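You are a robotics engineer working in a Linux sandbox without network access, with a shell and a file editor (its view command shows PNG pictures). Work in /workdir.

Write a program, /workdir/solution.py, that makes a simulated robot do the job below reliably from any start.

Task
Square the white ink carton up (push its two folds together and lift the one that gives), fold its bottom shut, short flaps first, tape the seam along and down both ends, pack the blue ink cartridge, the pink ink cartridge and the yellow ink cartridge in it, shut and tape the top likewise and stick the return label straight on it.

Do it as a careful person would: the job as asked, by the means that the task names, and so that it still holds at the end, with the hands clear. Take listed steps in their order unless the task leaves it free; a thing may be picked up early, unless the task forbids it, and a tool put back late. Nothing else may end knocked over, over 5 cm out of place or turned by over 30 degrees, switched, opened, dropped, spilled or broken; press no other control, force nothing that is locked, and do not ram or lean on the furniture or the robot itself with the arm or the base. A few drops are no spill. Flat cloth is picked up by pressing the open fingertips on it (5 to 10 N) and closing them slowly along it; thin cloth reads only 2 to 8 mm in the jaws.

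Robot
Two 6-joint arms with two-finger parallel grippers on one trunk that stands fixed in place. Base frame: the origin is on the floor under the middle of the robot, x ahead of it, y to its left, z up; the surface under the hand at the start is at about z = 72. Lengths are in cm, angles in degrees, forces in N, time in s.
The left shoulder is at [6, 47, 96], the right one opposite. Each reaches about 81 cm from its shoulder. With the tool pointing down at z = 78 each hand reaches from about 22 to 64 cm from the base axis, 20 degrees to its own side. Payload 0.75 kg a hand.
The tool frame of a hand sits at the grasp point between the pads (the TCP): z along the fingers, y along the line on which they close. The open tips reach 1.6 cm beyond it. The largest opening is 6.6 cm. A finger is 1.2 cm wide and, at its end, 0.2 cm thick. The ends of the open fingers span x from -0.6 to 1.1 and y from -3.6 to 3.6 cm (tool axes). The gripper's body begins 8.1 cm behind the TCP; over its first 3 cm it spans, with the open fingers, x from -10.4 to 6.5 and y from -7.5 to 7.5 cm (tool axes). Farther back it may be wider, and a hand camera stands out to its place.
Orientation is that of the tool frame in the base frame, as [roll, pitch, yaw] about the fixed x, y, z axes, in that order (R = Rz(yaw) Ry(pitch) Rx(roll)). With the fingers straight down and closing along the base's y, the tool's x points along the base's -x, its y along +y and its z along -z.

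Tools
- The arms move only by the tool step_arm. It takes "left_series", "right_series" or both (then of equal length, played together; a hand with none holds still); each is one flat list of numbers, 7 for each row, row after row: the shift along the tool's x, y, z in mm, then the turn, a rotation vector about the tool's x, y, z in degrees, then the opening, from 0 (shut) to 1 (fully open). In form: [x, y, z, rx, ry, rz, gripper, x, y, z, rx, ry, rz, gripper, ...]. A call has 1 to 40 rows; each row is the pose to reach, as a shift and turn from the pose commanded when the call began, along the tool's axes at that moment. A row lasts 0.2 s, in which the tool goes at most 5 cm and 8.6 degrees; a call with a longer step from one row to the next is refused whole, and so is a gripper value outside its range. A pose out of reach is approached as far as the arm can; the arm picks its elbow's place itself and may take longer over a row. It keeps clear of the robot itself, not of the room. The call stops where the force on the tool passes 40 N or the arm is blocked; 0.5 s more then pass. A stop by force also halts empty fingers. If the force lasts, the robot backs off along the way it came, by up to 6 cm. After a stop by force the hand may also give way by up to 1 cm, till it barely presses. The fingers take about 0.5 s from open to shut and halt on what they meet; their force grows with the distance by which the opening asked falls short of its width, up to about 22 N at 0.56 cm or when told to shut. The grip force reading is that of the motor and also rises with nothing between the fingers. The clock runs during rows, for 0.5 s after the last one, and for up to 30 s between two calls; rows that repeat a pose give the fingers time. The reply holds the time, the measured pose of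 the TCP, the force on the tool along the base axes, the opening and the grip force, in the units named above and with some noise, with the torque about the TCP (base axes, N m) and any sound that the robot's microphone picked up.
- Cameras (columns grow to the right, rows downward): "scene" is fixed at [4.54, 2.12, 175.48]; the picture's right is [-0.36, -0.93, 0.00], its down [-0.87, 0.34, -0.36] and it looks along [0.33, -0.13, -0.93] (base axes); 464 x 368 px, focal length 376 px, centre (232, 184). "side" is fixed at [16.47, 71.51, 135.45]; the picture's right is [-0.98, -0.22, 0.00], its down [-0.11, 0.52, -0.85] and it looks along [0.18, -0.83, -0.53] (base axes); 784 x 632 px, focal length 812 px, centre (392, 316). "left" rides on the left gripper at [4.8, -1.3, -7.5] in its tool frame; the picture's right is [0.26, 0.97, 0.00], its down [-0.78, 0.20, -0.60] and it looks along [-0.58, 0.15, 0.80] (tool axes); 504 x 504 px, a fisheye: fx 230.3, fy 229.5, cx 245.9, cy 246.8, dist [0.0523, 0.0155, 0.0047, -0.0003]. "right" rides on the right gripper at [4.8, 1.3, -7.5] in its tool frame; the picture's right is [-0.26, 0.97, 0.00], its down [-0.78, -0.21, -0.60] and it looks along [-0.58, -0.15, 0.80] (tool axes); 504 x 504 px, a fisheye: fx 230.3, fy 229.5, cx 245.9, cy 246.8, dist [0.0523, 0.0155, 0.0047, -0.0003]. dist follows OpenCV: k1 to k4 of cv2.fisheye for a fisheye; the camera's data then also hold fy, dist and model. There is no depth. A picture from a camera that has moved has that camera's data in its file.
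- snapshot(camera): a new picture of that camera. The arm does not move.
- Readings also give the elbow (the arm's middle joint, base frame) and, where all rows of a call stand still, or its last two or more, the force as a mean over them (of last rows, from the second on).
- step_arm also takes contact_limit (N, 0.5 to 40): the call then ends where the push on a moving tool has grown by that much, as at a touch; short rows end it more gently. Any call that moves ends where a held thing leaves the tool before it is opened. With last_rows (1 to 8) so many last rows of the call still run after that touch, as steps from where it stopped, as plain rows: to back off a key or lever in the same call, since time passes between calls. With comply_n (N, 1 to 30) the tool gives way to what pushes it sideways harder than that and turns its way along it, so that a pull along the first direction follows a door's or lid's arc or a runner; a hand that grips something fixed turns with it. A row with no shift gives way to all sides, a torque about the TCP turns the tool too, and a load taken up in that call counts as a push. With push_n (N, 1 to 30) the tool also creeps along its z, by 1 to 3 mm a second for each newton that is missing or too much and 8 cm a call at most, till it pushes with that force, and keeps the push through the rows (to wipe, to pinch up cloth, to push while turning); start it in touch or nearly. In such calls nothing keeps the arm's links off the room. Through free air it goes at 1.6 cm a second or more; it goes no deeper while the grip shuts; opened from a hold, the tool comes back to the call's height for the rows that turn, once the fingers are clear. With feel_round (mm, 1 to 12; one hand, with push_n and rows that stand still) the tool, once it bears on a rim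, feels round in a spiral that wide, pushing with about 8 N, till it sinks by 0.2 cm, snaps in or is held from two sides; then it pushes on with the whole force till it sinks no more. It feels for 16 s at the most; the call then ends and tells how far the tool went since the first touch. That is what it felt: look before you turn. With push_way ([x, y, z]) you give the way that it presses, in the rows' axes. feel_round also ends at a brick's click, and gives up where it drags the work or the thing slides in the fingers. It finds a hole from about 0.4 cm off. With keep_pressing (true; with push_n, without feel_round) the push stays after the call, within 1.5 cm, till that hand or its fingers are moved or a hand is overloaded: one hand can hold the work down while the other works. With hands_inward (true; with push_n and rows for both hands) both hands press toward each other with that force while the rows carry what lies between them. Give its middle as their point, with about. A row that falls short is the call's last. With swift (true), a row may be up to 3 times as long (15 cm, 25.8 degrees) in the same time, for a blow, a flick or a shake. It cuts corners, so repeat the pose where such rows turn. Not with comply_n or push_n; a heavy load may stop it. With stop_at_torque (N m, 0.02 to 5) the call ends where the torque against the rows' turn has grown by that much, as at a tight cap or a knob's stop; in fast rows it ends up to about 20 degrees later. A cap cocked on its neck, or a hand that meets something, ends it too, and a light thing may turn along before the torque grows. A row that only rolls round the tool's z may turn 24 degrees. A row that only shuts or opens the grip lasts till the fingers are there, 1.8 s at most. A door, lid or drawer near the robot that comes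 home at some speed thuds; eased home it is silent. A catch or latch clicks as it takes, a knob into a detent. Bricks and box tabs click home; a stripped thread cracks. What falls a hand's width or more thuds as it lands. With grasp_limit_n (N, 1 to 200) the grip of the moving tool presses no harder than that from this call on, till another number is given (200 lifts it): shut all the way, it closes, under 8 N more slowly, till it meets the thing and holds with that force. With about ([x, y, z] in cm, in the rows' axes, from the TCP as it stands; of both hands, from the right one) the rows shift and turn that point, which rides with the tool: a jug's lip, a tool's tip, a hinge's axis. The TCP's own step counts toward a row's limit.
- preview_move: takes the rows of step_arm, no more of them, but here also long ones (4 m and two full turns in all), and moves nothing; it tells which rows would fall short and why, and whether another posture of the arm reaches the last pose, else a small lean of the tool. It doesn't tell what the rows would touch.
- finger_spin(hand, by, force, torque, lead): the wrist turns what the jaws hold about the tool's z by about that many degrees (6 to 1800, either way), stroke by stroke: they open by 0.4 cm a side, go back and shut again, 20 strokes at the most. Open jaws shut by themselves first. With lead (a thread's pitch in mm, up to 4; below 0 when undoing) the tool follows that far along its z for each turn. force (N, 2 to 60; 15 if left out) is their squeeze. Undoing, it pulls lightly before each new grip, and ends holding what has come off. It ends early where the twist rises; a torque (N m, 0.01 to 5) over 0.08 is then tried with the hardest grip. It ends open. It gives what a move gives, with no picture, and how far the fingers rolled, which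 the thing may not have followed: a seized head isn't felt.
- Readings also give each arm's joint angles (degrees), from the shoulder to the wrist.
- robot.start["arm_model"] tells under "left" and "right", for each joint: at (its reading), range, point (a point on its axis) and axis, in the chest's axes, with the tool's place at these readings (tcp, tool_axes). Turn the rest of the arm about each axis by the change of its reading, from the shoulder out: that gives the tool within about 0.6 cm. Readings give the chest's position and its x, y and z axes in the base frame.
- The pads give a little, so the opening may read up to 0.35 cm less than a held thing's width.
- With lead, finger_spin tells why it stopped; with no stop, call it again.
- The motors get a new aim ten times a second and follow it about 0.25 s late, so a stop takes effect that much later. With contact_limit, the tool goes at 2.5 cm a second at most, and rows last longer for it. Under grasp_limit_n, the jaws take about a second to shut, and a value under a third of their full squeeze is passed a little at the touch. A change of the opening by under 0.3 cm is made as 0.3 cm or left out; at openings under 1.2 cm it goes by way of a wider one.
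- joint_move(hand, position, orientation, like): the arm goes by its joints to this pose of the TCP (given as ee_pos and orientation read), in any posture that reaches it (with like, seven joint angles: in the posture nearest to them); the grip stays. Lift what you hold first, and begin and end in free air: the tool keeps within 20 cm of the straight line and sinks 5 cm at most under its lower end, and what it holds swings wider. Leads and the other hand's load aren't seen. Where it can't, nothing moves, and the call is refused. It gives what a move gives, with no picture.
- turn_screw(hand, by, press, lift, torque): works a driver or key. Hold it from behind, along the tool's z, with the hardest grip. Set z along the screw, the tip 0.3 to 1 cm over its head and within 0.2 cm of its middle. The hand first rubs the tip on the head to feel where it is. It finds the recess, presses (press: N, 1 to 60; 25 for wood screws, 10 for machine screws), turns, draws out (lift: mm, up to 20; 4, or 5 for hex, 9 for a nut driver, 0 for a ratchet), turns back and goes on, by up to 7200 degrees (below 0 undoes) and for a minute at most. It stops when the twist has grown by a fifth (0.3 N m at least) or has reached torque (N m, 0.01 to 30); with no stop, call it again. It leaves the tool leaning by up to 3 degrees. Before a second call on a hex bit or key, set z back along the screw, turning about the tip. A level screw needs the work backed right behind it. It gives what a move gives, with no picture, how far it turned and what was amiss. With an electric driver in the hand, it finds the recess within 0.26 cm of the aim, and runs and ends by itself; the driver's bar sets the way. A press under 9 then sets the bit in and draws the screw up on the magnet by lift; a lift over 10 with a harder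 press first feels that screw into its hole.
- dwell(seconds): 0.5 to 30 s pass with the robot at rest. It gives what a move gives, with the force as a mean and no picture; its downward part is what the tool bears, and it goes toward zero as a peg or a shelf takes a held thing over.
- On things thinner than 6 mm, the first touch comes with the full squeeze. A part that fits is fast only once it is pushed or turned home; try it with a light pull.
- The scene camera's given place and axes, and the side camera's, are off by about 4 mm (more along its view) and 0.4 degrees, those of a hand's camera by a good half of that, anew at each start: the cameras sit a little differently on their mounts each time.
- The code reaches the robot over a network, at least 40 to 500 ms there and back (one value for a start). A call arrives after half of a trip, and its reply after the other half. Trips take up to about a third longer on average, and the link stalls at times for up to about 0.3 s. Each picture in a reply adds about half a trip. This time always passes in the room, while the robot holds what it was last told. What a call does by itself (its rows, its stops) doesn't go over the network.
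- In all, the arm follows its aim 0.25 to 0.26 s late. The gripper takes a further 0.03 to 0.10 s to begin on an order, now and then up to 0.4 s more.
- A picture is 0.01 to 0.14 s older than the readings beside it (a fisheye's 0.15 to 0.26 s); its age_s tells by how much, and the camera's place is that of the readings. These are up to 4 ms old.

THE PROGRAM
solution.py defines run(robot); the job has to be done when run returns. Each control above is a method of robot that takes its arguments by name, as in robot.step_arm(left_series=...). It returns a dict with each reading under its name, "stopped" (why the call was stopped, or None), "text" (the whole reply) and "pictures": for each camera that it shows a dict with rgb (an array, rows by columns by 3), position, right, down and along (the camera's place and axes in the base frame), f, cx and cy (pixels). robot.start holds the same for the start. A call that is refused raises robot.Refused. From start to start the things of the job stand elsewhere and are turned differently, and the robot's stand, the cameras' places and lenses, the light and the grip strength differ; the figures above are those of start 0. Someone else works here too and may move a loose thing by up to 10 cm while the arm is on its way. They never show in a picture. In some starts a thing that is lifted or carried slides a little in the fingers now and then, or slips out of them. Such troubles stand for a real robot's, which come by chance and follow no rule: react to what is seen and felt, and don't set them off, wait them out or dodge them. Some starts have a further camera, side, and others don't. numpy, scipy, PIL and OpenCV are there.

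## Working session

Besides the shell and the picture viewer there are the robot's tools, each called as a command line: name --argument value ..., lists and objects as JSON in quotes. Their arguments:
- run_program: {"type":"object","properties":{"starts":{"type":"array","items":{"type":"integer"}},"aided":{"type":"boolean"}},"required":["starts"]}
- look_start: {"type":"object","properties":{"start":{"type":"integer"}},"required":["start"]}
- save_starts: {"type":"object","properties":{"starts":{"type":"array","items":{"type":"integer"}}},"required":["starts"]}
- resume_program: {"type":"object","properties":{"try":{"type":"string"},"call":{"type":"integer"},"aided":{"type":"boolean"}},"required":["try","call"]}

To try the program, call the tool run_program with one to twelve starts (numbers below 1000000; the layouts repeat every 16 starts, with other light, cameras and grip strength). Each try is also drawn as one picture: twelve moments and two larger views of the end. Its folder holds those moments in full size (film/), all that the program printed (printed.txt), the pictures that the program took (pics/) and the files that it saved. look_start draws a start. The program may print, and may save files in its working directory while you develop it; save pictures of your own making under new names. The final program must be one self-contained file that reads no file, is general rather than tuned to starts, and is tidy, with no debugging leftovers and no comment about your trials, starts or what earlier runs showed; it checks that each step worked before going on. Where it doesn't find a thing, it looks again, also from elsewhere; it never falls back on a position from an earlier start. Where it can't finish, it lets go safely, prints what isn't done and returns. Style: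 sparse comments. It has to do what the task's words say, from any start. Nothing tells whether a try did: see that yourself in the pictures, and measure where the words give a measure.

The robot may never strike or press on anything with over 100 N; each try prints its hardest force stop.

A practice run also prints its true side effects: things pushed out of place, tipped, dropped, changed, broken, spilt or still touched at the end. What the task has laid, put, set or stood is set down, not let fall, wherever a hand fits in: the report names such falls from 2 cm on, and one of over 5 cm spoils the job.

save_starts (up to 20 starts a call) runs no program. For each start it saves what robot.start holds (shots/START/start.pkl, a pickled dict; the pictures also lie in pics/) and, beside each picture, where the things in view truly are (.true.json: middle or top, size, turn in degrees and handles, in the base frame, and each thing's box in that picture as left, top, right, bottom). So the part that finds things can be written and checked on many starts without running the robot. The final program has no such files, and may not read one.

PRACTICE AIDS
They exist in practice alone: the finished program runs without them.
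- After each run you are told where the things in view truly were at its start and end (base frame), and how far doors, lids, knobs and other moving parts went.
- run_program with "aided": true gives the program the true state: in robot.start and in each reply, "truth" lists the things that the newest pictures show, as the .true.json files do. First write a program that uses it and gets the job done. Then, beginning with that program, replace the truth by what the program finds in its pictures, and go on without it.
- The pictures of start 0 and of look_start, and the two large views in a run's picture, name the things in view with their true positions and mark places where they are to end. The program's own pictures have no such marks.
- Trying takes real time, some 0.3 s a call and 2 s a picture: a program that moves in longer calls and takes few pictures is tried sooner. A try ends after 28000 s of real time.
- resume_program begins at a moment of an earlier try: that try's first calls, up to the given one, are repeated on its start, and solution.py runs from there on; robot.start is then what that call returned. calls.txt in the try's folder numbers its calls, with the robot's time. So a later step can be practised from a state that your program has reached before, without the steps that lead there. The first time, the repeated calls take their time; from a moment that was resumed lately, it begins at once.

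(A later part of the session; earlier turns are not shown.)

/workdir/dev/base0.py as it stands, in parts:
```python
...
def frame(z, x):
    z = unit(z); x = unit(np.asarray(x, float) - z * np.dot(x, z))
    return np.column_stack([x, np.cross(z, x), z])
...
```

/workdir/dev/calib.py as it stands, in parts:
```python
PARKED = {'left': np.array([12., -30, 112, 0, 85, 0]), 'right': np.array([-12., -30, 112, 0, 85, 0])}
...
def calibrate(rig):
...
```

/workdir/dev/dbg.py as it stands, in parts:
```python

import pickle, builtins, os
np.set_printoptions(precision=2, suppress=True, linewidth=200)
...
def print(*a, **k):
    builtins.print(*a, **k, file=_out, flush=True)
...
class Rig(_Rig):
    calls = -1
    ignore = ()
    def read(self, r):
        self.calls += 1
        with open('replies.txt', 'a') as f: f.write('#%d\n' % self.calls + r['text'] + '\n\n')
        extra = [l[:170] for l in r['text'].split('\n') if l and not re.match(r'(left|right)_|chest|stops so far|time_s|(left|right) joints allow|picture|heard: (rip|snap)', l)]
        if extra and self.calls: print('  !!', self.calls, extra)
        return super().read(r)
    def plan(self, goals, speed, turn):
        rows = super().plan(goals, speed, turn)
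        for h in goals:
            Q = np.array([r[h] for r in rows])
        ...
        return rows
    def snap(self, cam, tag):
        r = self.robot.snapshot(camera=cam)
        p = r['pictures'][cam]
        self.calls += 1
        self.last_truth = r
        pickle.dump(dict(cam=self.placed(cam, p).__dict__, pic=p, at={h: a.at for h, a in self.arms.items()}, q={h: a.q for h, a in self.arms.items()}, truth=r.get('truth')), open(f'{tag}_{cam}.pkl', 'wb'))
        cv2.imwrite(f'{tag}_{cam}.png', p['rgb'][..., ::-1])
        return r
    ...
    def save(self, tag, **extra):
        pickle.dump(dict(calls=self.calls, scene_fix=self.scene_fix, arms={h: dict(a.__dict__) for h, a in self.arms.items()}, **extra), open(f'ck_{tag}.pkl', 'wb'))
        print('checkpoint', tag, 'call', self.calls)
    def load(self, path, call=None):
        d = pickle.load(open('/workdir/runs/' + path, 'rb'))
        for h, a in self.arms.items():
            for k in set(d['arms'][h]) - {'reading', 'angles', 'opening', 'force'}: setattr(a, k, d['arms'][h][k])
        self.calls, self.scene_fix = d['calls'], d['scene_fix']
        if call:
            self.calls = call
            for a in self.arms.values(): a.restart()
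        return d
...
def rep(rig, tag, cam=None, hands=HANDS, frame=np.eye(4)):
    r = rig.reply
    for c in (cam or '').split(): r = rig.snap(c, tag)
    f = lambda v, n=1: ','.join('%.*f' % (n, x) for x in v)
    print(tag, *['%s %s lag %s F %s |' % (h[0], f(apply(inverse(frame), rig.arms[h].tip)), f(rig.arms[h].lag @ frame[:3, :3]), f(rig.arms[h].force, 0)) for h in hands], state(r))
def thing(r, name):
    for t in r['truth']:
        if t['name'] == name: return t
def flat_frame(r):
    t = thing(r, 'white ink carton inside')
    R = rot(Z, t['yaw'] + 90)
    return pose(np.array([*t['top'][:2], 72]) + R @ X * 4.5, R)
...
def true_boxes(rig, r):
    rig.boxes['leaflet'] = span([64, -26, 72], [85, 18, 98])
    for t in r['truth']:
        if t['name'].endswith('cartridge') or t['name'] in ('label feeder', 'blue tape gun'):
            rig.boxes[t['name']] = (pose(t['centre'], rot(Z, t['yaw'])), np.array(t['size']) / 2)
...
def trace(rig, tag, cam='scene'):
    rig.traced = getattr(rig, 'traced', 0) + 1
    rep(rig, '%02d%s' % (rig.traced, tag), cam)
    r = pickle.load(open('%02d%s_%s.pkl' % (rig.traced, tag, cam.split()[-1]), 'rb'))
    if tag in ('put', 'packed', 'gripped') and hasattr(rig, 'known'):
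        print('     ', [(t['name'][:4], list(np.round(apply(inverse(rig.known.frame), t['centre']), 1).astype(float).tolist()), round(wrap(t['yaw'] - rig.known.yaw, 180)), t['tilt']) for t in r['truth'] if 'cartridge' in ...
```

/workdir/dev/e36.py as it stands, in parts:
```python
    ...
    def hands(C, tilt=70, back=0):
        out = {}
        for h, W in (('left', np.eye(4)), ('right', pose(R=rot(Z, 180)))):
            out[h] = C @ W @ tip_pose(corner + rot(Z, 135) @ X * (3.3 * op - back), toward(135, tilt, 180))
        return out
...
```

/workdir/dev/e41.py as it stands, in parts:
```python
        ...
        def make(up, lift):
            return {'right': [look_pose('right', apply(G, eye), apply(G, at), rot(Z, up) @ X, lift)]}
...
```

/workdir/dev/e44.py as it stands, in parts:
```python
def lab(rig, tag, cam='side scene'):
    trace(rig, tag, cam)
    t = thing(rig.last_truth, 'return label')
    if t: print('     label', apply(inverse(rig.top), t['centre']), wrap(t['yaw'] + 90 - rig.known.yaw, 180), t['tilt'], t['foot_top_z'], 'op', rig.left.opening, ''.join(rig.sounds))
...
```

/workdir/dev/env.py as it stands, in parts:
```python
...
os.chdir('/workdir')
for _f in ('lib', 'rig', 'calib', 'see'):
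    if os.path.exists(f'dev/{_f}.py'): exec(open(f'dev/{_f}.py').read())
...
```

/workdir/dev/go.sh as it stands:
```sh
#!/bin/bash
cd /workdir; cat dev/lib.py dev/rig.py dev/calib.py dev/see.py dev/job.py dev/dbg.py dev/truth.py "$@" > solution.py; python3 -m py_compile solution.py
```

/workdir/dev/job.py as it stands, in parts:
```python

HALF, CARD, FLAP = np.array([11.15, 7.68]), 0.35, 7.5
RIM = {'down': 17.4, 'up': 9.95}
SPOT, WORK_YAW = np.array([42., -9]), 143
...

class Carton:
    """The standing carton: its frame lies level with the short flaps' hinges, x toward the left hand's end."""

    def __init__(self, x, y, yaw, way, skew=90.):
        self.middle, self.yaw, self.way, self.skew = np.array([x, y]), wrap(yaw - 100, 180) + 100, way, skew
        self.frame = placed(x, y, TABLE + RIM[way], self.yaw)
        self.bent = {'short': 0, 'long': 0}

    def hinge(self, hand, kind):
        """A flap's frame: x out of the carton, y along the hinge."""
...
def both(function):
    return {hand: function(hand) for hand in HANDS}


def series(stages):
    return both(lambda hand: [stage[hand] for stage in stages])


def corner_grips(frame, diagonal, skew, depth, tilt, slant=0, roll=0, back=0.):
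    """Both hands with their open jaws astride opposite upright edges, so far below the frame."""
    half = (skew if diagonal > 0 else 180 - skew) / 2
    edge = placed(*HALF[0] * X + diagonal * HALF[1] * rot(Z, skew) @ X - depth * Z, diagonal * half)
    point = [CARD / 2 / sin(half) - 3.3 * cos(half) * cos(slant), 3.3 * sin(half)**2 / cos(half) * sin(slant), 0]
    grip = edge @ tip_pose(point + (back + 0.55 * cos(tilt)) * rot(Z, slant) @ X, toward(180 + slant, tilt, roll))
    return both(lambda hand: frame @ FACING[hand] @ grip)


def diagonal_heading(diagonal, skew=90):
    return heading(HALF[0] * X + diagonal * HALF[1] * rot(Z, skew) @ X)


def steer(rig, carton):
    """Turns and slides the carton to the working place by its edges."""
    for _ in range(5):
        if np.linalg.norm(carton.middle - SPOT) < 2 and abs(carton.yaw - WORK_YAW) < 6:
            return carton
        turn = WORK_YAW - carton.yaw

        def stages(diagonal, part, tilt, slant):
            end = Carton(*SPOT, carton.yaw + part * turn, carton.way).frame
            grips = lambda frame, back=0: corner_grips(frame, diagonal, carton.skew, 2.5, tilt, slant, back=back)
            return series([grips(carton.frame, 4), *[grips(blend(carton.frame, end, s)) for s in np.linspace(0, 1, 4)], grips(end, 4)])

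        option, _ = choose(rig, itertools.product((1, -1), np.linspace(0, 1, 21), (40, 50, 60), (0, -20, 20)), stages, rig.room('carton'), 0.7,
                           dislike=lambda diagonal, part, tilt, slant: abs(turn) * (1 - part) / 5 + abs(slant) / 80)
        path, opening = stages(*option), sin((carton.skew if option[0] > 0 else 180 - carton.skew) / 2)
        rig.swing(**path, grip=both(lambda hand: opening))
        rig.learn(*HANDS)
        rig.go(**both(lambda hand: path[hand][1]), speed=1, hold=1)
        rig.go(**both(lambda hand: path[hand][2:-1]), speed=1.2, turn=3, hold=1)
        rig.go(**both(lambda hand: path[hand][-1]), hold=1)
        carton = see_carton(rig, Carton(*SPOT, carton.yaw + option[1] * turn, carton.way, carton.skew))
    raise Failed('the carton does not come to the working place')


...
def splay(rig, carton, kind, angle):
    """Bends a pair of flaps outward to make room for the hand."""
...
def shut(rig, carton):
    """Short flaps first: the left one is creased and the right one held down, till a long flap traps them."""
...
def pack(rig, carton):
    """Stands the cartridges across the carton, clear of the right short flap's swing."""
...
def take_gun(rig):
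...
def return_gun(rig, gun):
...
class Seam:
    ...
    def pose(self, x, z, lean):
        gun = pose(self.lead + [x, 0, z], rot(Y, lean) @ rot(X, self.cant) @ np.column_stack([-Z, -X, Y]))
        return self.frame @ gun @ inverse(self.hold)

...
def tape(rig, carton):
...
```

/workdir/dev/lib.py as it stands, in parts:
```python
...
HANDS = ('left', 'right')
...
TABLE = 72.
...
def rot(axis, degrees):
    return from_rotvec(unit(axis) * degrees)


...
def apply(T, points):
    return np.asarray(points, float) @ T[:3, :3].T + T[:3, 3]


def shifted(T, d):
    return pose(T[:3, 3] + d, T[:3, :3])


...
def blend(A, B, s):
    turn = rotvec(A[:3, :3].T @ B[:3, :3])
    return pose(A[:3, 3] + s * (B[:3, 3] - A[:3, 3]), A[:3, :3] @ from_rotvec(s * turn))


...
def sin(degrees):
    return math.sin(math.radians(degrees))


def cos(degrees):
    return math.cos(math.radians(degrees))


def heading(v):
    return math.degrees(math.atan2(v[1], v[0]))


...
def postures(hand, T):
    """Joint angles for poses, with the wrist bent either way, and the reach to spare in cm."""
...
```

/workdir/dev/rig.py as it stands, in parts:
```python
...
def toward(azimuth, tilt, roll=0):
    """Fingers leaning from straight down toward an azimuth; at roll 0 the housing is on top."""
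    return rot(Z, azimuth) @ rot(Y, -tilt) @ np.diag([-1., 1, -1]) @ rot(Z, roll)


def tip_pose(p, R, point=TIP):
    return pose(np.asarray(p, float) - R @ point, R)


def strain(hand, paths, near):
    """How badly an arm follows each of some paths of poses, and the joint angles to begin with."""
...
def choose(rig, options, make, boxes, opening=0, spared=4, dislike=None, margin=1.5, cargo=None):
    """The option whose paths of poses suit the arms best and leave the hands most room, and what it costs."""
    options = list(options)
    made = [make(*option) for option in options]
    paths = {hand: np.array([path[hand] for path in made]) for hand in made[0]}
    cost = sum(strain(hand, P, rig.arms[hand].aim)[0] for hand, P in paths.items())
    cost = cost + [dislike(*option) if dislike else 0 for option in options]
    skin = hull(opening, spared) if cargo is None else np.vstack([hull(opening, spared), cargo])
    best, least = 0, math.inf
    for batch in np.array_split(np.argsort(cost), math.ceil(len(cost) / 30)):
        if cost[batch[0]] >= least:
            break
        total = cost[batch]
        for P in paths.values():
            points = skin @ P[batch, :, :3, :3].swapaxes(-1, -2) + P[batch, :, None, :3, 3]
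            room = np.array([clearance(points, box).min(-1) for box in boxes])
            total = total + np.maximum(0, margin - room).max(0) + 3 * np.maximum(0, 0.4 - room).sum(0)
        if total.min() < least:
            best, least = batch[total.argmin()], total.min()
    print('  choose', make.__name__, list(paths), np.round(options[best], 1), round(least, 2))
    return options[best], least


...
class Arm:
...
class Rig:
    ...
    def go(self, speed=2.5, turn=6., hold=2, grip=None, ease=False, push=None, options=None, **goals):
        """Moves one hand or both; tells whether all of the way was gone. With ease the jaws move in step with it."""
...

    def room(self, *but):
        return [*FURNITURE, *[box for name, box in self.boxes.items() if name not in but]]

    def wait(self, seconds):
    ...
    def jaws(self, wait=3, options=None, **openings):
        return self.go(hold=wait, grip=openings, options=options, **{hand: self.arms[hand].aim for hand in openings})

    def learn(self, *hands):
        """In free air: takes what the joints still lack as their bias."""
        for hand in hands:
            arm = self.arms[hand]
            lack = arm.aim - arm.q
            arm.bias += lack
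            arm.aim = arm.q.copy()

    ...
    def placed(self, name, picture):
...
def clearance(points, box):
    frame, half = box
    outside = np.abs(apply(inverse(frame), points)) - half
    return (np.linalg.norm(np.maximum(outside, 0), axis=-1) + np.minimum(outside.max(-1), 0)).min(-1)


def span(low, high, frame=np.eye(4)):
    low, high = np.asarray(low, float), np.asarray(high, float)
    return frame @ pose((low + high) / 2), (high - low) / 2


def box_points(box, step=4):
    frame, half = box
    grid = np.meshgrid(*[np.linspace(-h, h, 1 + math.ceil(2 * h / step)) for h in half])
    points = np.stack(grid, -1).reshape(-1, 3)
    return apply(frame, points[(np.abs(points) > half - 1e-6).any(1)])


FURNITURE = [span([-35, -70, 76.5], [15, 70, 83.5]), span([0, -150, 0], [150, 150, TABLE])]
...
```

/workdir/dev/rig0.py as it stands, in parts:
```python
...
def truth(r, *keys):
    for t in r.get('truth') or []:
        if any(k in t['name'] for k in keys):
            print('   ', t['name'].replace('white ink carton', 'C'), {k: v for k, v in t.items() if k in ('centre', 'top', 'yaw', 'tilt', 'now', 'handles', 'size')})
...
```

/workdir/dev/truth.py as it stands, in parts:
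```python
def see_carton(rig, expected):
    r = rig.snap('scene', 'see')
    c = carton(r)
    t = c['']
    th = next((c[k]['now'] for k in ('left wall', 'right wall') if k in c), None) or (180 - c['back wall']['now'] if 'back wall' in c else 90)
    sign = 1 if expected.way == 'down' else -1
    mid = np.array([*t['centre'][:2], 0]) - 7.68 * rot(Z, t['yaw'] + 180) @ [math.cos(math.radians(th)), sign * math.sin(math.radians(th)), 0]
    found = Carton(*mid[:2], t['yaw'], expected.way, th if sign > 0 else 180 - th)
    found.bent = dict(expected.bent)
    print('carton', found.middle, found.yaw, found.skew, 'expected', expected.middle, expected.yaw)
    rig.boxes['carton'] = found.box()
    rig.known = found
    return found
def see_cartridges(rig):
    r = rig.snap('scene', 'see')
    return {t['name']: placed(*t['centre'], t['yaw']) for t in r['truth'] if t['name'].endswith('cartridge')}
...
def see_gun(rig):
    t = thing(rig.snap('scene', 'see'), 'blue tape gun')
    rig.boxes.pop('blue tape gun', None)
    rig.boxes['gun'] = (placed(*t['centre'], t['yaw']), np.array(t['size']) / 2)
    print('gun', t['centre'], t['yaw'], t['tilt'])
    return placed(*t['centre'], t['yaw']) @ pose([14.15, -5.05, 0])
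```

View /tmp/a.png

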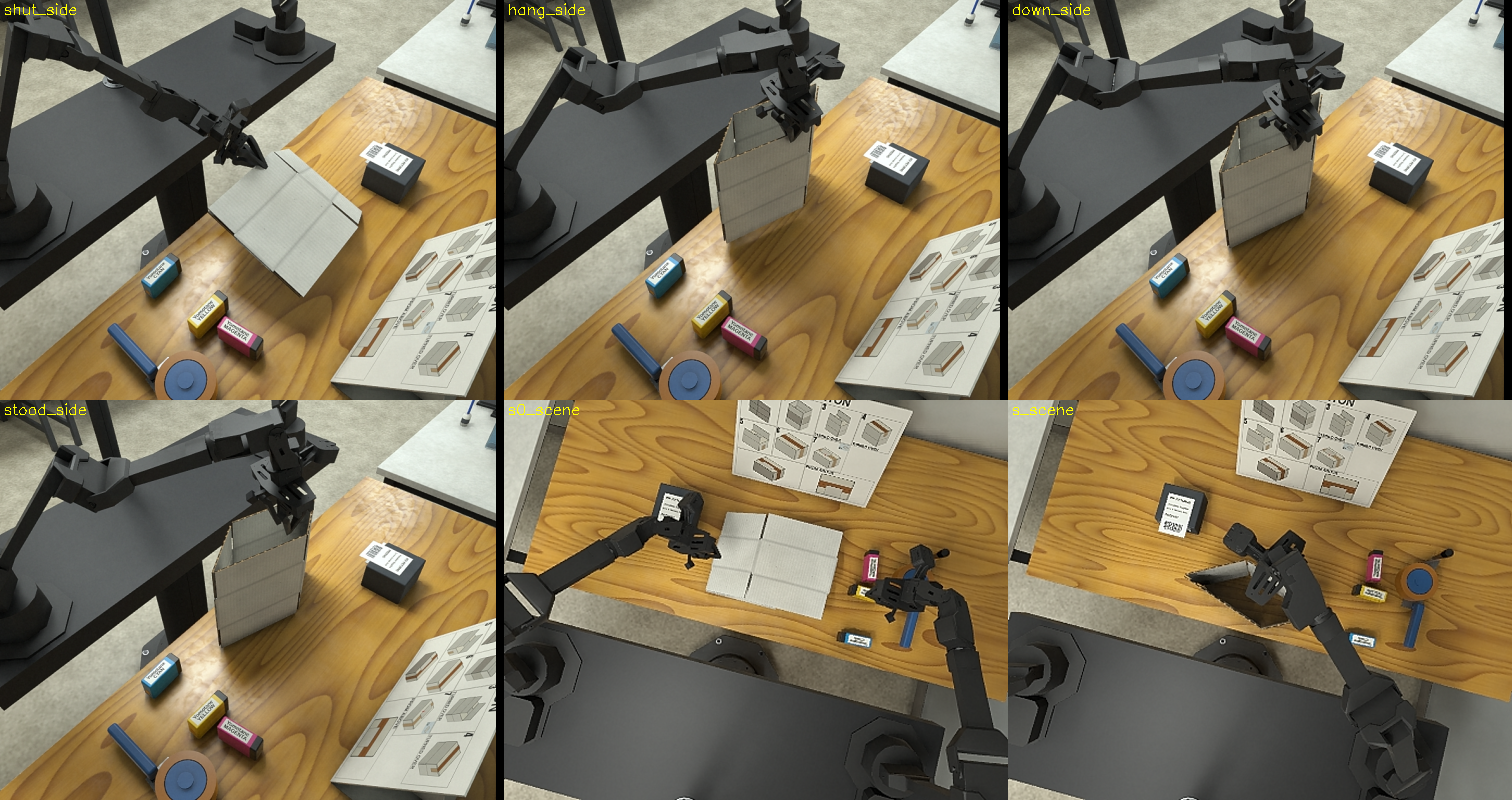

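```bash
cd /workdir; cp dev/job.py dev/job_old.py; python3 - <<'EOF'
s = open('dev/job.py').read()
s = s.replace('''class Carton:
    """The standing''', '''class Flat:
    """The lying carton: its frame is under the middle of the wall that stays on the table, x along the folds."""

    def __init__(self, x, y, yaw, skew=2.):
        self.frame, self.skew = placed(x, y, TABLE, yaw), skew

    def rise(self, skew=None):
        return np.array([0, -15 * cos(skew or self.skew), 0.35 + 15 * sin(skew or self.skew)])

    def box(self):
        return span([-LENGTH, self.rise()[1] - 11.2, 0], [LENGTH, 11.2, self.rise()[2] + CARD], self.frame)


class Carton:
    """The standing''')
s = s.replace("HALF, CARD, FLAP = np.array([11.15, 7.68]), 0.35, 7.5", "HALF, CARD, FLAP, LENGTH = np.array([11.15, 7.68]), 0.35, 7.5, 12.55")
s = s.replace('''def corner_grips(''', '''def squeeze(rig, flat, force):
    """Nudges the flat carton into the clear, pushes its folds together and leads the right one up."""
    rim = box_points(flat.box(), 2)

    def stages(shift, lean, *rolls):
        def path(hand, side, roll):
            tool = lambda tilt: rot(Y, -lean) @ toward(-90 * side, tilt, roll)
            fold = lambda angle, out, up: [0, 11.2 + out, up] if side > 0 else flat.rise(angle) * [1, 1, angle > 2] + [0, -11.1 - out, up]
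            low = 0.15 if side > 0 else 0.3
            places = [(0, 2, 1.5, 9, -8), (0, 2, 1.5, 2, -8), (0, 2, 1.5, low, -8), (shift, 2, 0.9, low, -8), (shift, 2, 0.1, low, 29)]
            places += [(shift, angle, 0, low if side > 0 else -0.8, 29 + 6 * (angle > 60)) for angle in (22, 40, 60, 80)]
            return [flat.frame @ tip_pose(np.add(fold(angle, out, up), [-1.5, y, 0]), tool(tilt)) for y, angle, out, up, tilt in places]
        return {hand: path(hand, side, roll) for hand, side, roll in zip(HANDS, (1, -1), rolls)}

    crowded = lambda shift: max(0, 1.5 - min(clearance(rim + shift * flat.frame[:3, 1], box) for box in rig.things('carton')))
    option, _ = choose(rig, itertools.product(range(-5, 9), (0, 10, 20), (90, -90), (90, -90)), stages, rig.room('carton'), spared=3.6,
                       dislike=lambda shift, lean, *rolls: abs(shift) / 20 + lean / 50 + 3 * crowded(shift))
    path = stages(*option)
    to = lambda *numbers: both(lambda hand: [path[hand][k] for k in numbers])
    inward = lambda force: {'left': -force * flat.frame[:3, 1] - 4 * Z, 'right': force * flat.frame[:3, 1]}
    rig.swing(**path, grip=both(lambda hand: 0))
    rig.go(**to(1), speed=1.5)
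    rig.learn(*HANDS)
    rig.go(**to(2, 3), speed=0.6, hold=1)
    trace(rig, 'shifted')
    rig.go(**to(4), turn=4, hold=1)
    rig.go(**to(4), push=inward(9), hold=1)
    trace(rig, 'pinched')
    rig.go(**to(5), speed=0.5, hold=1)
    trace(rig, 'lifted')
    for part in (0.7, 0.85, 1):
        rig.go(**to(5), push=inward(part * force), hold=1)
        trace(rig, 'squeezed')
    rig.go(**to(6), push=inward(5), speed=0.6, hold=1)
    trace(rig, 'a40')
    rig.go(**to(7, 8), push=inward(1), speed=0.8, hold=8)
    trace(rig, 'a80', 'side scene')
    rig.go(**to(7, 6, 5), push=inward(0), speed=1, hold=0)
    rig.go(**both(lambda hand: shifted(path[hand][5], 12 * Z + (hand == 'left') * 4 * Z - 1.5 * (hand == 'right') * flat.frame[:3, 1])),
           push=both(lambda hand: 0 * Z), hold=0)
    return Flat(*(flat.frame @ pose(option[0] * Y))[:2, 3], heading(flat.frame[:3, 0]), 33)


def stand(rig, flat):
    """Lifts the half open carton by its upper flap and stands it on end."""
    pinch = flat.rise() * [0, 0.5, 1] + [2.3 - LENGTH, 0, -0.15]
    start = apply(flat.frame, pinch)

    def stages(slant, dip, roll, turn):
        tool = lambda p, pitch, frame=flat.frame: tip_pose(p, frame[:3, :3] @ rot(Y, pitch) @ toward(slant, 90, roll))
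        height = lambda pitch: (2 * LENGTH - 2.3) * sin(pitch) + pinch[2] * (cos(pitch) - 1)
        end = placed(SPOT[0], -5, TABLE + 2 * LENGTH - 2.3, turn)
        hang = apply(end, [5.5, 0, 2.5])
        return {'right': [tool(start, dip) @ pose(-7 * Z), tool(start, dip), tool(start + [0.5, 0, 0.6 * height(dip)], dip),
                          tool(start + [0.8, 0, height(dip) + 1.2], dip), tool([start[0] + 1, start[1], hang[2] - 2], dip + 10),
                          tool((start + hang) / 2 * [1, 1, 0] + (hang[2] + 1.5) * Z, 60, blend(flat.frame, end, 0.5)),
                          tool(hang, 90, end), tool(hang - 3.1 * Z, 90, end), tool(hang + 4 * Z, 90, end)]}

    option, _ = choose(rig, itertools.product(range(-10, 51, 10), (20, 26, 32), (90, -90), range(-20, 31, 10)), stages, rig.room('carton'), 0.9,
                       dislike=lambda slant, dip, roll, turn: abs(slant) / 100 + dip / 50 + abs(20 - turn) / 50)
    path = stages(*option)['right']
    rig.swing(right=path, grip={'right': 0.9})
    rig.learn('right')
    rig.go(right=path[1], speed=1, hold=1)
    trace(rig, 'astride', 'side scene')
    rig.go(right=path[2], speed=0.6, grip={'right': 0.3}, ease=True, hold=0)
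    rig.go(right=path[3], speed=0.6, grip={'right': 0}, ease=True)
    trace(rig, 'pinched', 'side scene')
    rig.go(right=path[4:7], speed=1.5, turn=4)
    rig.learn('right')
    trace(rig, 'hang', 'side scene')
    rig.go(right=path[7], speed=0.5)
    trace(rig, 'down')
    rig.jaws(right=0.5)
    rig.go(right=path[8], hold=0)
    return Carton(SPOT[0], -5, 90 + option[3], 'down', 45)


def corner_grips(''')
s = s.replace('''def steer(rig, carton):''', '''def overbend(rig, carton, angle):
    """Pushes two upright edges toward each other till the walls stand at an angle, and lets them spring back."""
    diagonal = 1 if angle > carton.skew else -1
    skews = [*np.linspace(carton.skew, angle, 5), (angle + 90) / 2, 90 - 4 * diagonal]
    opening = lambda skew: min(1, sin((skew if diagonal > 0 else 180 - skew) / 2))
    line = carton.yaw + diagonal_heading(diagonal, carton.skew)

    def stages(tilt, slant):
        grips = lambda skew, back=0: corner_grips(placed(*carton.frame[:3, 3], line - diagonal_heading(diagonal, skew)),
                                                  diagonal, skew, 4.5, tilt, slant, back=back)
        return series([grips(carton.skew, 6), *map(grips, skews), grips(skews[-1], 5)])

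    option, _ = choose(rig, itertools.product((55, 65, 75), (0, -10, 10, -20, 20)), stages, rig.room('carton'), 0.8,
                       dislike=lambda tilt, slant: abs(slant) / 20)
    path = stages(*option)
    rig.swing(**path, grip=both(lambda hand: opening(carton.skew) + 0.1))
    rig.learn(*HANDS)
    for k, skew in enumerate(skews, 1):
        rig.go(**both(lambda hand: path[hand][k]), grip=both(lambda hand: opening(skew)), ease=True, speed=0.7, turn=3, hold=7 * (k == 5))
        trace(rig, 'skew%d' % skew)
    rig.go(**both(lambda hand: path[hand][-1]), hold=0)
    return Carton(*carton.middle, line - diagonal_heading(diagonal), carton.way)


def square_up(rig):
    flat = see_flat(rig, None)
    for force in (26, 31, 36):
        if flat.skew < 18:
            flat = see_flat(rig, squeeze(rig, flat, force))
    rig.save('opened')
    carton = see_carton(rig, stand(rig, flat))
    rig.save('stood')
    angle = 136
    for _ in range(4):
        carton = see_carton(rig, overbend(rig, carton, angle))
        if abs(carton.skew - 91) < 4:
            break
        angle = min(150, angle + 1.5 * (91 - carton.skew)) if carton.skew < 91 else 80 - (carton.skew - 91)
    rig.carton = carton


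def flip(rig):
    """Turns the carton over about a diagonal, clamped between both hands."""
    carton = rig.carton = see_carton(rig, rig.carton)
    depth, line = 4.75, carton.yaw + diagonal_heading(-1, carton.skew)
    start = carton.frame @ pose(-depth * Z)

    def frames(x, y, sense, way):
        turned = lambda part, z: pose([x, y, z], rot(rot(Z, way) @ X, 180 * sense * part) @ rot(Z, way - line) @ start[:3, :3])
        return [turned(0, start[2, 3]), *[turned(part, np.interp(part, [0, 0.6, 1], [90.5, 91.5, 80])) for part in np.linspace(0, 1, 9)], turned(1, 77.3)]

    def stages(tilt, *place):
        tilts = [tilt, *(90 + (tilt - 90) * np.cos(np.linspace(0, math.pi, 9))), 180 - tilt]
        grips = lambda frame, tilt, back=0: corner_grips(frame, -1, carton.skew, 0, tilt, roll=180, back=back)
        way = frames(*place)
        return series([grips(start, tilt, 6), grips(start, tilt), *map(grips, way, tilts), grips(way[-1], tilts[-1], 4)])

    option, _ = choose(rig, itertools.product((55, 62, 70), (40, 43), (-7, -4, -1), (1, -1), (80, 90, 100)), stages, rig.room('carton'), 0.7,
                       dislike=lambda tilt, x, y, sense, way: (70 - tilt) / 30 + abs(y + 4) / 20 + (100 - way) / 100)
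    path = stages(*option)
    part = lambda first, last: both(lambda hand: path[hand][first:last])
    clamp = lambda way, force: {'left': -force * rot(Z, way) @ X, 'right': force * rot(Z, way) @ X}
    rig.swing(**path, grip=both(lambda hand: 0.7))
    rig.learn(*HANDS)
    rig.go(**part(1, 2), speed=1, hold=0)
    rig.go(**part(1, 2), push=clamp(line, 10), hold=1)
    rig.go(**part(2, 3), push=clamp(option[-1], 11), speed=1.2, turn=3, hold=1)
    trace(rig, 'clamped')
    rig.go(**part(3, 4), speed=1, hold=1)
    trace(rig, 'up', 'side scene')
    rig.go(**part(4, 12), speed=1.5, turn=5, hold=1)
    trace(rig, 'over', 'side scene')
    rig.go(**part(12, 13), speed=0.6, hold=1)
    trace(rig, 'down')
    rig.go(**part(12, 13), push=clamp(0, 0), hold=1)
    rig.go(**part(13, 14), speed=1.5, hold=0)
    end = frames(*option[1:])[-1]
    rig.carton = steer(rig, see_carton(rig, Carton(*end[:2, 3], heading(end[:3, 0]), 'up', 180 - carton.skew)))


def steer(rig, carton):''')
s += '''

LABEL, HANGING = np.array([5.7, 3.8]), 10.3


def stick_label(rig):
    """Peels the label off by its free end, lands the other end first and lays it down from there."""
    carton = see_carton(rig, rig.carton)
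    label = see_label(rig)
    place = carton.frame @ placed(0, -2.8, 0.52, 180)

    def picking(roll, dip):
        pinch = label @ tip_pose([1.1 - LABEL[0], 0, 0], toward(0, 90 - dip, roll))
        raised = shifted(pinch, label[:3, :3] @ [-3, 0, 9])
        return {'left': [shifted(pinch, -5 * label[:3, 0]), pinch, pinch @ pose(-2 * Z), raised, shifted(raised, 7 * Z),
                         laying(roll, 38, 7), laying(roll, 7)]}

    def laying(roll, angle, above=0.):
        return place @ tip_pose([LABEL[0] - HANGING * cos(angle), 0, HANGING * sin(angle) + above], toward(0, 65, roll))

    (roll, dip), _ = choose(rig, itertools.product((90, -90), (15, 20, 25, 30)), picking, rig.room('feeder', 'carton'), 0.4,
                            dislike=lambda roll, dip: abs(dip - 22) / 50)
    path = picking(roll, dip)['left']
    rig.swing(left=path, grip={'left': 0.45})
    rig.learn('left')
    rig.go(left=path[1], speed=1, hold=1)
    rig.jaws(left=0)
    trace(rig, 'pinched', 'side scene')
    rig.go(left=path[2:5], speed=1, hold=0)
    rig.go(left=path[5], speed=2, hold=0)
    rig.go(left=laying(roll, 38, 2), speed=1)
    rig.learn('left')
    trace(rig, 'over', 'side scene')
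    rig.go(left=[laying(roll, 38, -0.6), *[laying(roll, angle) for angle in (28, 20, 12)]], speed=0.5, hold=1)
    trace(rig, 'laid', 'side scene')

    def pressing(tilt, turn):
        return {'right': [place @ tip_pose([x, 0, z], toward(180, tilt, turn)) for x, z in ((5, 6), (5, 0), (-5, 0))]}

    option, _ = choose(rig, itertools.product((10, 20, 30, 40), (0, 180)), pressing, rig.room('carton'), 0.6)
    over = lambda x, z: place @ tip_pose([x, 0, z], toward(180, *option))

    def dab(x):
        rig.go(right=[over(x, 1.2), over(x, 0)], push={'right': 0 * Z}, speed=0.8, hold=0)
        rig.go(right=over(x, 0), push={'right': -6 * Z}, hold=1)

    rig.swing(right=pressing(*option)['right'], grip={'right': 0.65})
    rig.learn('right')
    for x in (5, 3.5, 2, 0.5):
        dab(x)
        if x > 1:
            rig.go(right=over(x, 1.2), push={'right': 0 * Z}, hold=0)
    rig.go(left=laying(roll, 7), speed=0.6, hold=0)
    rig.jaws(left=0.25)
    rig.go(left=shifted(laying(roll, 7), place[:3, :3] @ [-3, 0, 0.8]), speed=0.5, hold=0)
    rig.go(left=shifted(laying(roll, 7), place[:3, :3] @ [-10, 0, 7]), speed=1.5, hold=0)
    trace(rig, 'let go', 'side scene')
    for x in (0.5, -1, -2.4, -3.8, -5.1):
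        if x < 0:
            dab(x)
        rig.go(right=over(x, 1.2), push={'right': 0 * Z}, hold=0)
    rig.go(right=over(-5, 9), hold=0)
    rig.swing(**PARKED)
    trace(rig, 'labelled', 'side scene')


def close(rig):
    rig.carton = steer(rig, see_carton(rig, rig.carton))
    shut(rig, rig.carton)


def seal(rig):
    carton = rig.carton = see_carton(rig, rig.carton)
    gun = take_gun(rig)
    rig.home = getattr(rig, 'home', gun)
    rig.save('gun')
    tape(rig, carton)
    return_gun(rig, rig.home)


def fill(rig):
    for kind, angle in (('long', 75), ('short', 90)):
        splay(rig, rig.carton, kind, angle)
    rig.carton = see_carton(rig, rig.carton)
    rig.save('splayed')
    pack(rig, rig.carton)


def survey(rig):
    calibrate(rig)
    see_room(rig)


STEPS = [('find the things', survey), ('square the carton up', square_up), ('fold its bottom shut', close), ('tape its bottom', seal),
         ('turn it over', flip), ('pack the cartridges', fill), ('shut its top', close), ('tape its top', seal),
         ('stick the label on', stick_label)]
'''
open('dev/job.py', 'w').write(s)

s = open('dev/rig.py').read()
s = s.replace('''    def room(self, *but):
        return [*FURNITURE, *[box for name, box in self.boxes.items() if name not in but]]
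''', '''    def things(self, *but):
        return [box for name, box in self.boxes.items() if name not in but]

    def room(self, *but):
        return FURNITURE + self.things(*but)
''')
open('dev/rig.py', 'w').write(s)

s = open('dev/truth.py').read()
s = s.replace('''def see_carton(rig, expected):
    r = rig.snap('scene', 'see')
    c = carton(r)
''', '''def look(rig, tag):
    rig.swing(**PARKED)
    return rig.snap('scene', '%s%03d' % (tag, rig.calls + 1))
def see_room(rig):
    r = look(rig, 'room')
    true_boxes(rig, r)
    rig.boxes['gun'] = rig.boxes.pop('blue tape gun')
    rig.boxes['feeder'] = rig.boxes.pop('label feeder')
def see_label(rig):
    t = thing(look(rig, 'label'), 'return label')
    return placed(*t['centre'], t['yaw'] + 90)
def see_flat(rig, expected):
    r = look(rig, 'flat')
    c = carton(r)
    th = c['left wall']['now']
    yaw = heading(-np.array(c['left wall']['axis']))
    p = np.array(c['left wall']['centre']) - rot(Z, yaw) @ [0, 11 - 7.5 * cos(th), 0]
    flat = Flat(*p[:2], yaw, th)
    print('flat', p, yaw, th)
    rig.boxes['carton'] = flat.box()
    return flat
def see_carton(rig, expected):
    rig.boxes['carton'] = expected.box()
    r = look(rig, 'carton')
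    c = carton(r)
    if '' not in c: c[''] = next(dict(centre=np.array(t['top']) + rot(Z, t['yaw'] + 90) @ X * 7.68, yaw=t['yaw']) for t in [c['inside']]); print('  !! no carton truth')
''')
s = s.replace("r = rig.snap('scene', 'see')\n    return {t['name']", "r = rig.snap('scene', 'cart%03d' % (rig.calls + 1))\n    return {t['name']")
s = s.replace("t = thing(rig.snap('scene', 'see'), 'blue tape gun')", "t = thing(rig.snap('scene', 'gun%03d' % (rig.calls + 1)), 'blue tape gun')")
open('dev/truth.py', 'w').write(s)

s = open('dev/dbg.py').read()
s = s.replace('''        pickle.dump(dict(calls=self.calls, scene_fix=self.scene_fix, arms={h: dict(a.__dict__) for h, a in self.arms.items()}, **extra), open(f'ck_{tag}.pkl', 'wb'))
        print('checkpoint', tag, 'call', self.calls)''', '''        more = {k: v for k, v in self.__dict__.items() if k not in ('robot', 'arms', 'left', 'right', 'reply', 'last_truth', 'known', 'carton')}
        pickle.dump(dict(calls=self.calls, scene_fix=self.scene_fix, arms={h: dict(a.__dict__) for h, a in self.arms.items()}, more=more,
                         carton=self.carton.__dict__ if getattr(self, 'carton', None) else None, **extra), open(f'ck_{self.calls}.pkl', 'wb'))
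        print('checkpoint', tag, 'call', self.calls, 'time', self.reply['time_s'], 'real', round(time.time() - T0), 'cpu', round(time.process_time()))''')
s = s.replace('''        self.calls, self.scene_fix = d['calls'], d['scene_fix']
''', '''        self.__dict__.update(d.get('more', {}))
        if d.get('carton'):
            self.carton = Carton(0, 0, 0, 'up')
            self.carton.__dict__.update(d['carton'])
        self.calls, self.scene_fix = d['calls'], d['scene_fix']
''')
s = s.replace("import pickle, builtins, os", "import pickle, builtins, os, time\nT0 = time.time()")
s = s.replace('''    def snap(self, cam, tag):
''', '''    def snap(self, cam, tag):
        if cam not in self.robot.start['pictures'] and cam == 'side' and not os.path.exists('/workdir/shots/none'):
            try: r = self.robot.snapshot(camera=cam)
            except self.robot.Refused: return self.reply
''') if False else s
s = s.replace("    rep(rig, '%02d%s' % (rig.traced, tag), cam)\n    r = pickle.load(open('%02d%s_%s.pkl' % (rig.traced, tag, cam.split()[-1]), 'rb'))", "    cam = ' '.join(c for c in cam.split() if c != 'side' or rig.has_side)\n    tag = tag.replace(' ', '')\n    rep(rig, '%03d%s' % (rig.calls, tag), cam)\n    r = rig.last_truth")
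s = s.replace("    ignore = ()\n", "    ignore = ()\n    has_side = False\n")
s += '''
def run_steps(rig, first=0, last=99):
    if not first: rig.has_side = 'side' in rig.robot.start['pictures']
    for k, (name, step) in enumerate(STEPS):
        if first <= k <= last:
            print('####', k, name)
            step(rig)
            rig.save('after %d' % k)
'''
open('dev/dbg.py', 'w').write(s)
EOF
cat > dev/e45.py <<'EOF'
def run(robot):
    run_steps(Rig(robot), 0, 1)
EOF
bash dev/go.sh dev/e45.py
cat > /tmp/t.py <<'EOF'
import sys, os
sys.argv=['x']
exec(open('/workdir/dev/env.py').read())
exec(open('/workdir/dev/job.py').read())
class Stop(Exception): pass
class Fake(Rig):
    def __init__(s):
        s.arms={h:Arm(h) for h in HANDS}; s.left,s.right=s.arms.values(); s.boxes={}
        for h,a in s.arms.items(): a.aim=PARKED[h]
    def swing(s,*a,**k): raise Stop
for s in range(16):
    T=[]
    for c in ('scene','side','left','right'):
        f=f'shots/{s}/pics/000_{c}.true.json'
        if os.path.exists(f): T+=[t for t in json.load(open(f))['things'] if t['name'] not in [u['name'] for u in T]]
    rig=Fake()
    rig.boxes['leaflet']=span([64, -26, 72], [85, 18, 98])
    for t in T:
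        if t['name']=='white ink carton inside':
            R=rot(Z,t['yaw']+90); flat=Flat(*(np.array([*t['top'][:2],72])+R@X*4.5)[:2],t['yaw']+90)
        elif t['name']=='return label':
            rig.boxes['feeder']=span([-3.3,-5.9,-7.5],[8.5,5.9,0],placed(*t['centre'],t['yaw']+90))
        elif 'cartridge' in t['name'] or 'gun' in t['name']: rig.boxes[t['name']]=(placed(*t['centre'],t['yaw']),np.array(t['size'])/2)
    print(s, flat.frame[:2,3], round(heading(flat.frame[:3,0])))
    t0=time.time()
    f2=Flat(flat.frame[0,3],flat.frame[1,3]+3,heading(flat.frame[:3,0]),33)
    for fn in (lambda: squeeze(rig,flat,20), lambda: stand(rig,f2), lambda: overbend(rig,Carton(42,-5,110,'down',45),136))[:3 if s%4==0 else 2]:
        try: fn()
        except Stop: pass
print(time.time()-t0)
EOF
python3 /tmp/t.py
```

```text
0 [37.8  0. ] 0
  choose stages ['left', 'right'] [  1  10 -90  90] 7.62
  choose stages ['right'] [ 20  32 -90 -10] 12.43
  choose stages ['left', 'right'] [ 65 -20] 2.87
1 [39.9   3.86] 2
  choose stages ['left', 'right'] [  6   0 -90  90] 0.94
  choose stages ['right'] [ 50  20 -90  10] 7.64
2 [42.8  0. ] 0
  choose stages ['left', 'right'] [  1  10 -90  90] 6.31
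  choose stages ['right'] [ 50  26 -90  10] 2.02
3 [47.48  3.49] -13
  choose stages ['left', 'right'] [  3   0 -90  90] 19.91
  choose stages ['right'] [ 40  32 -90  10] 2.06
4 [37.8  0. ] 0
  choose stages ['left', 'right'] [ -1   0 -90  90] 1.32
  choose stages ['right'] [ 20  32 -90 -10] 12.43
  choose stages ['left', 'right'] [ 65 -20] 2.87
5 [37.8  0. ] 0
  choose stages ['left', 'right'] [  4  10 -90  90] 6.71
  choose stages ['right'] [ 20  32 -90 -10] 12.43
6 [37.8  0. ] 0
  choose stages ['left', 'right'] [  7  10 -90  90] 3.08
  choose stages ['right'] [ 20  32 -90 -10] 12.43
7 [44.  -0.9] 0
  choose stages ['left', 'right'] [  3  10 -90  90] 4.46
  choose stages ['right'] [ 50  26 -90  10] 1.78
8 [49.    1.89] -21
  choose stages ['left', 'right'] [  8  20 -90 -90] 11.51
  choose stages ['right'] [ 40  26 -90  10] 2.06
  choose stages ['left', 'right'] [ 65 -20] 2.87
9 [46.03  0.46] -20
  choose stages ['left', 'right'] [  2  20 -90  90] 4.76
  choose stages ['right'] [ 50  20 -90   0] 6.5
10 [40.28  8.77] 6
  choose stages ['left', 'right'] [  3   0 -90  90] 0.79
  choose stages ['right'] [ 50  20 -90  10] 2.79
11 [47.8  0. ] 0
  choose stages ['left', 'right'] [  2  20 -90  90] 5.15
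  choose stages ['right'] [ 50  20 -90  10] 1.58
12 [37.8  0. ] 0
  choose stages ['left', 'right'] [ -1   0 -90  90] 1.32
  choose stages ['right'] [ 20  32 -90 -10] 12.43
  choose stages ['left', 'right'] [ 65 -20] 2.87
13 [37.8  0. ] 0
  choose stages ['left', 'right'] [  2  10 -90  90] 6.59
  choose stages ['right'] [ 20  32 -90 -10] 12.43
14 [46.29  4.76] -3
  choose stages ['left', 'right'] [ -2   0 -90  90] 17.83
  choose stages ['right'] [ 40  20 -90  10] 1.75
15 [44.35 -1.43] 19
  choose stages ['left', 'right'] [  6  20 -90  90] 6.05
  choose stages ['right'] [50 20 90 10] 1.55
0.45920896530151367
```

```bash
cd /workdir; python3 - <<'EOF'
s=open('dev/rig.py').read()
s=s.replace("""    print('  choose', make.__name__, list(paths), np.round(options[best], 1), round(least, 2))
""","""    explain(rig, make, options[best], least, made[best], boxes, skin)  #D
""")
open('dev/rig.py','w').write(s)
ex='''
def explain(rig, make, option, least, made, boxes, skin):
    line = '  choose %s %s %.1f' % (make.__qualname__.split('.')[0], np.round(option, 1), least)
    if least > 2.5:
        names = {id(b): n for n, b in [*rig.boxes.items(), ('platform', FURNITURE[0]), ('table', FURNITURE[1])]}
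        for hand, P in made.items():
            P = np.array(P)
            cost, q = strain(hand, P, rig.arms[hand].aim)
            Q, spare = postures(hand, P)
            Q = min(Q, key=lambda Q: np.abs(Q[0] - q).sum())
            line += ' | %s strain %.1f' % (hand[0], cost)
            if cost > 1.2: line += ' q %s..%s spare %.1f' % (Q.min(0).round(), Q.max(0).round(), spare.min())
            for k, box in enumerate(boxes):
                c = clearance(skin @ P[:, :3, :3].swapaxes(-1, -2) + P[:, None, :3, 3], box)
                if c.min() < 0.6: line += ' %s@%d %.1f' % (names.get(id(box), k), c.argmin(), c.min())
    print(line)
'''
open('dev/explain.py','w').write(ex)
EOF
sed -i 's#dev/dbg.py dev/truth.py#dev/dbg.py dev/explain.py dev/truth.py#' dev/go.sh
sed -i "s/('lib', 'rig', 'calib', 'see')/('lib', 'rig', 'calib', 'see', 'explain')/" dev/env.py
python3 /tmp/t.py 2>&1 | sed 's/  */ /g' | head -36
```

```text
0 [37.8 0. ] 0
 choose squeeze [ 1 10 -90 90] 7.6 | l strain 1.0 | r strain 0.4 yellow ink cartridge@4 -0.8
 choose stand [ 20 32 -90 -10] 12.4 | r strain 0.7 platform@0 -1.9
 choose overbend [ 65 -20] 2.9 | l strain 0.3 | r strain 1.0
1 [39.9 3.86] 2
 choose squeeze [ 6 0 -90 90] 0.9
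 choose stand [ 50 20 -90 10] 7.6 | r strain 0.5 platform@0 -0.8
2 [42.8 0. ] 0
 choose squeeze [ 1 10 -90 90] 6.3 | l strain 0.9 | r strain 0.2 blue ink cartridge@4 0.4 yellow ink cartridge@4 -0.5
 choose stand [ 50 26 -90 10] 2.0
3 [47.48 3.49] -13
 choose squeeze [ 3 0 -90 90] 19.9 | l strain 0.7 feeder@8 -3.4 | r strain 0.4 pink ink cartridge@4 0.4
 choose stand [ 40 32 -90 10] 2.1
4 [37.8 0. ] 0
 choose squeeze [ -1 0 -90 90] 1.3
 choose stand [ 20 32 -90 -10] 12.4 | r strain 0.7 platform@0 -1.9
 choose overbend [ 65 -20] 2.9 | l strain 0.3 | r strain 1.0
5 [37.8 0. ] 0
 choose squeeze [ 4 10 -90 90] 6.7 | l strain 0.9 | r strain 0.5 yellow ink cartridge@4 -0.5
 choose stand [ 20 32 -90 -10] 12.4 | r strain 0.7 platform@0 -1.9
6 [37.8 0. ] 0
 choose squeeze [ 7 10 -90 90] 3.1 | l strain 0.8 | r strain 0.6
 choose stand [ 20 32 -90 -10] 12.4 | r strain 0.7 platform@0 -1.9
7 [44. -0.9] 0
 choose squeeze [ 3 10 -90 90] 4.5 | l strain 0.8 | r strain 0.2 blue ink cartridge@4 0.4 pink ink cartridge@2 -0.1
 choose stand [ 50 26 -90 10] 1.8
8 [49. 1.89] -21
 choose squeeze [ 8 20 -90 -90] 11.5 | l strain 0.7 | r strain 1.9 q [ 45. 22. 89. -153. 5. -103.]..[ 52. 45. 118. -14. 52. 32.] spare 13.4
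 choose stand [ 40 26 -90 10] 2.1
 choose overbend [ 65 -20] 2.9 | l strain 0.3 | r strain 1.0
9 [46.03 0.46] -20
 choose squeeze [ 2 20 -90 90] 4.8 | l strain 0.5 | r strain 2.7 q [ 40. 14. 112. 2. -49. -106.]..[ 50. 34. 136. 166. -3. 52.] spare 21.9
 choose stand [ 50 20 -90 0] 6.5 | r strain 1.6 q [ 32. 12. 71. -130. 10. -86.]..[ 83. 46. 120. 54. 66. 89.] spare 8.0 platform@1 -0.2
10 [40.28 8.77] 6
 choose squeeze [ 3 0 -90 90] 0.8
 choose stand [ 50 20 -90 10] 2.8 | r strain 0.6 platform@1 0.4
```

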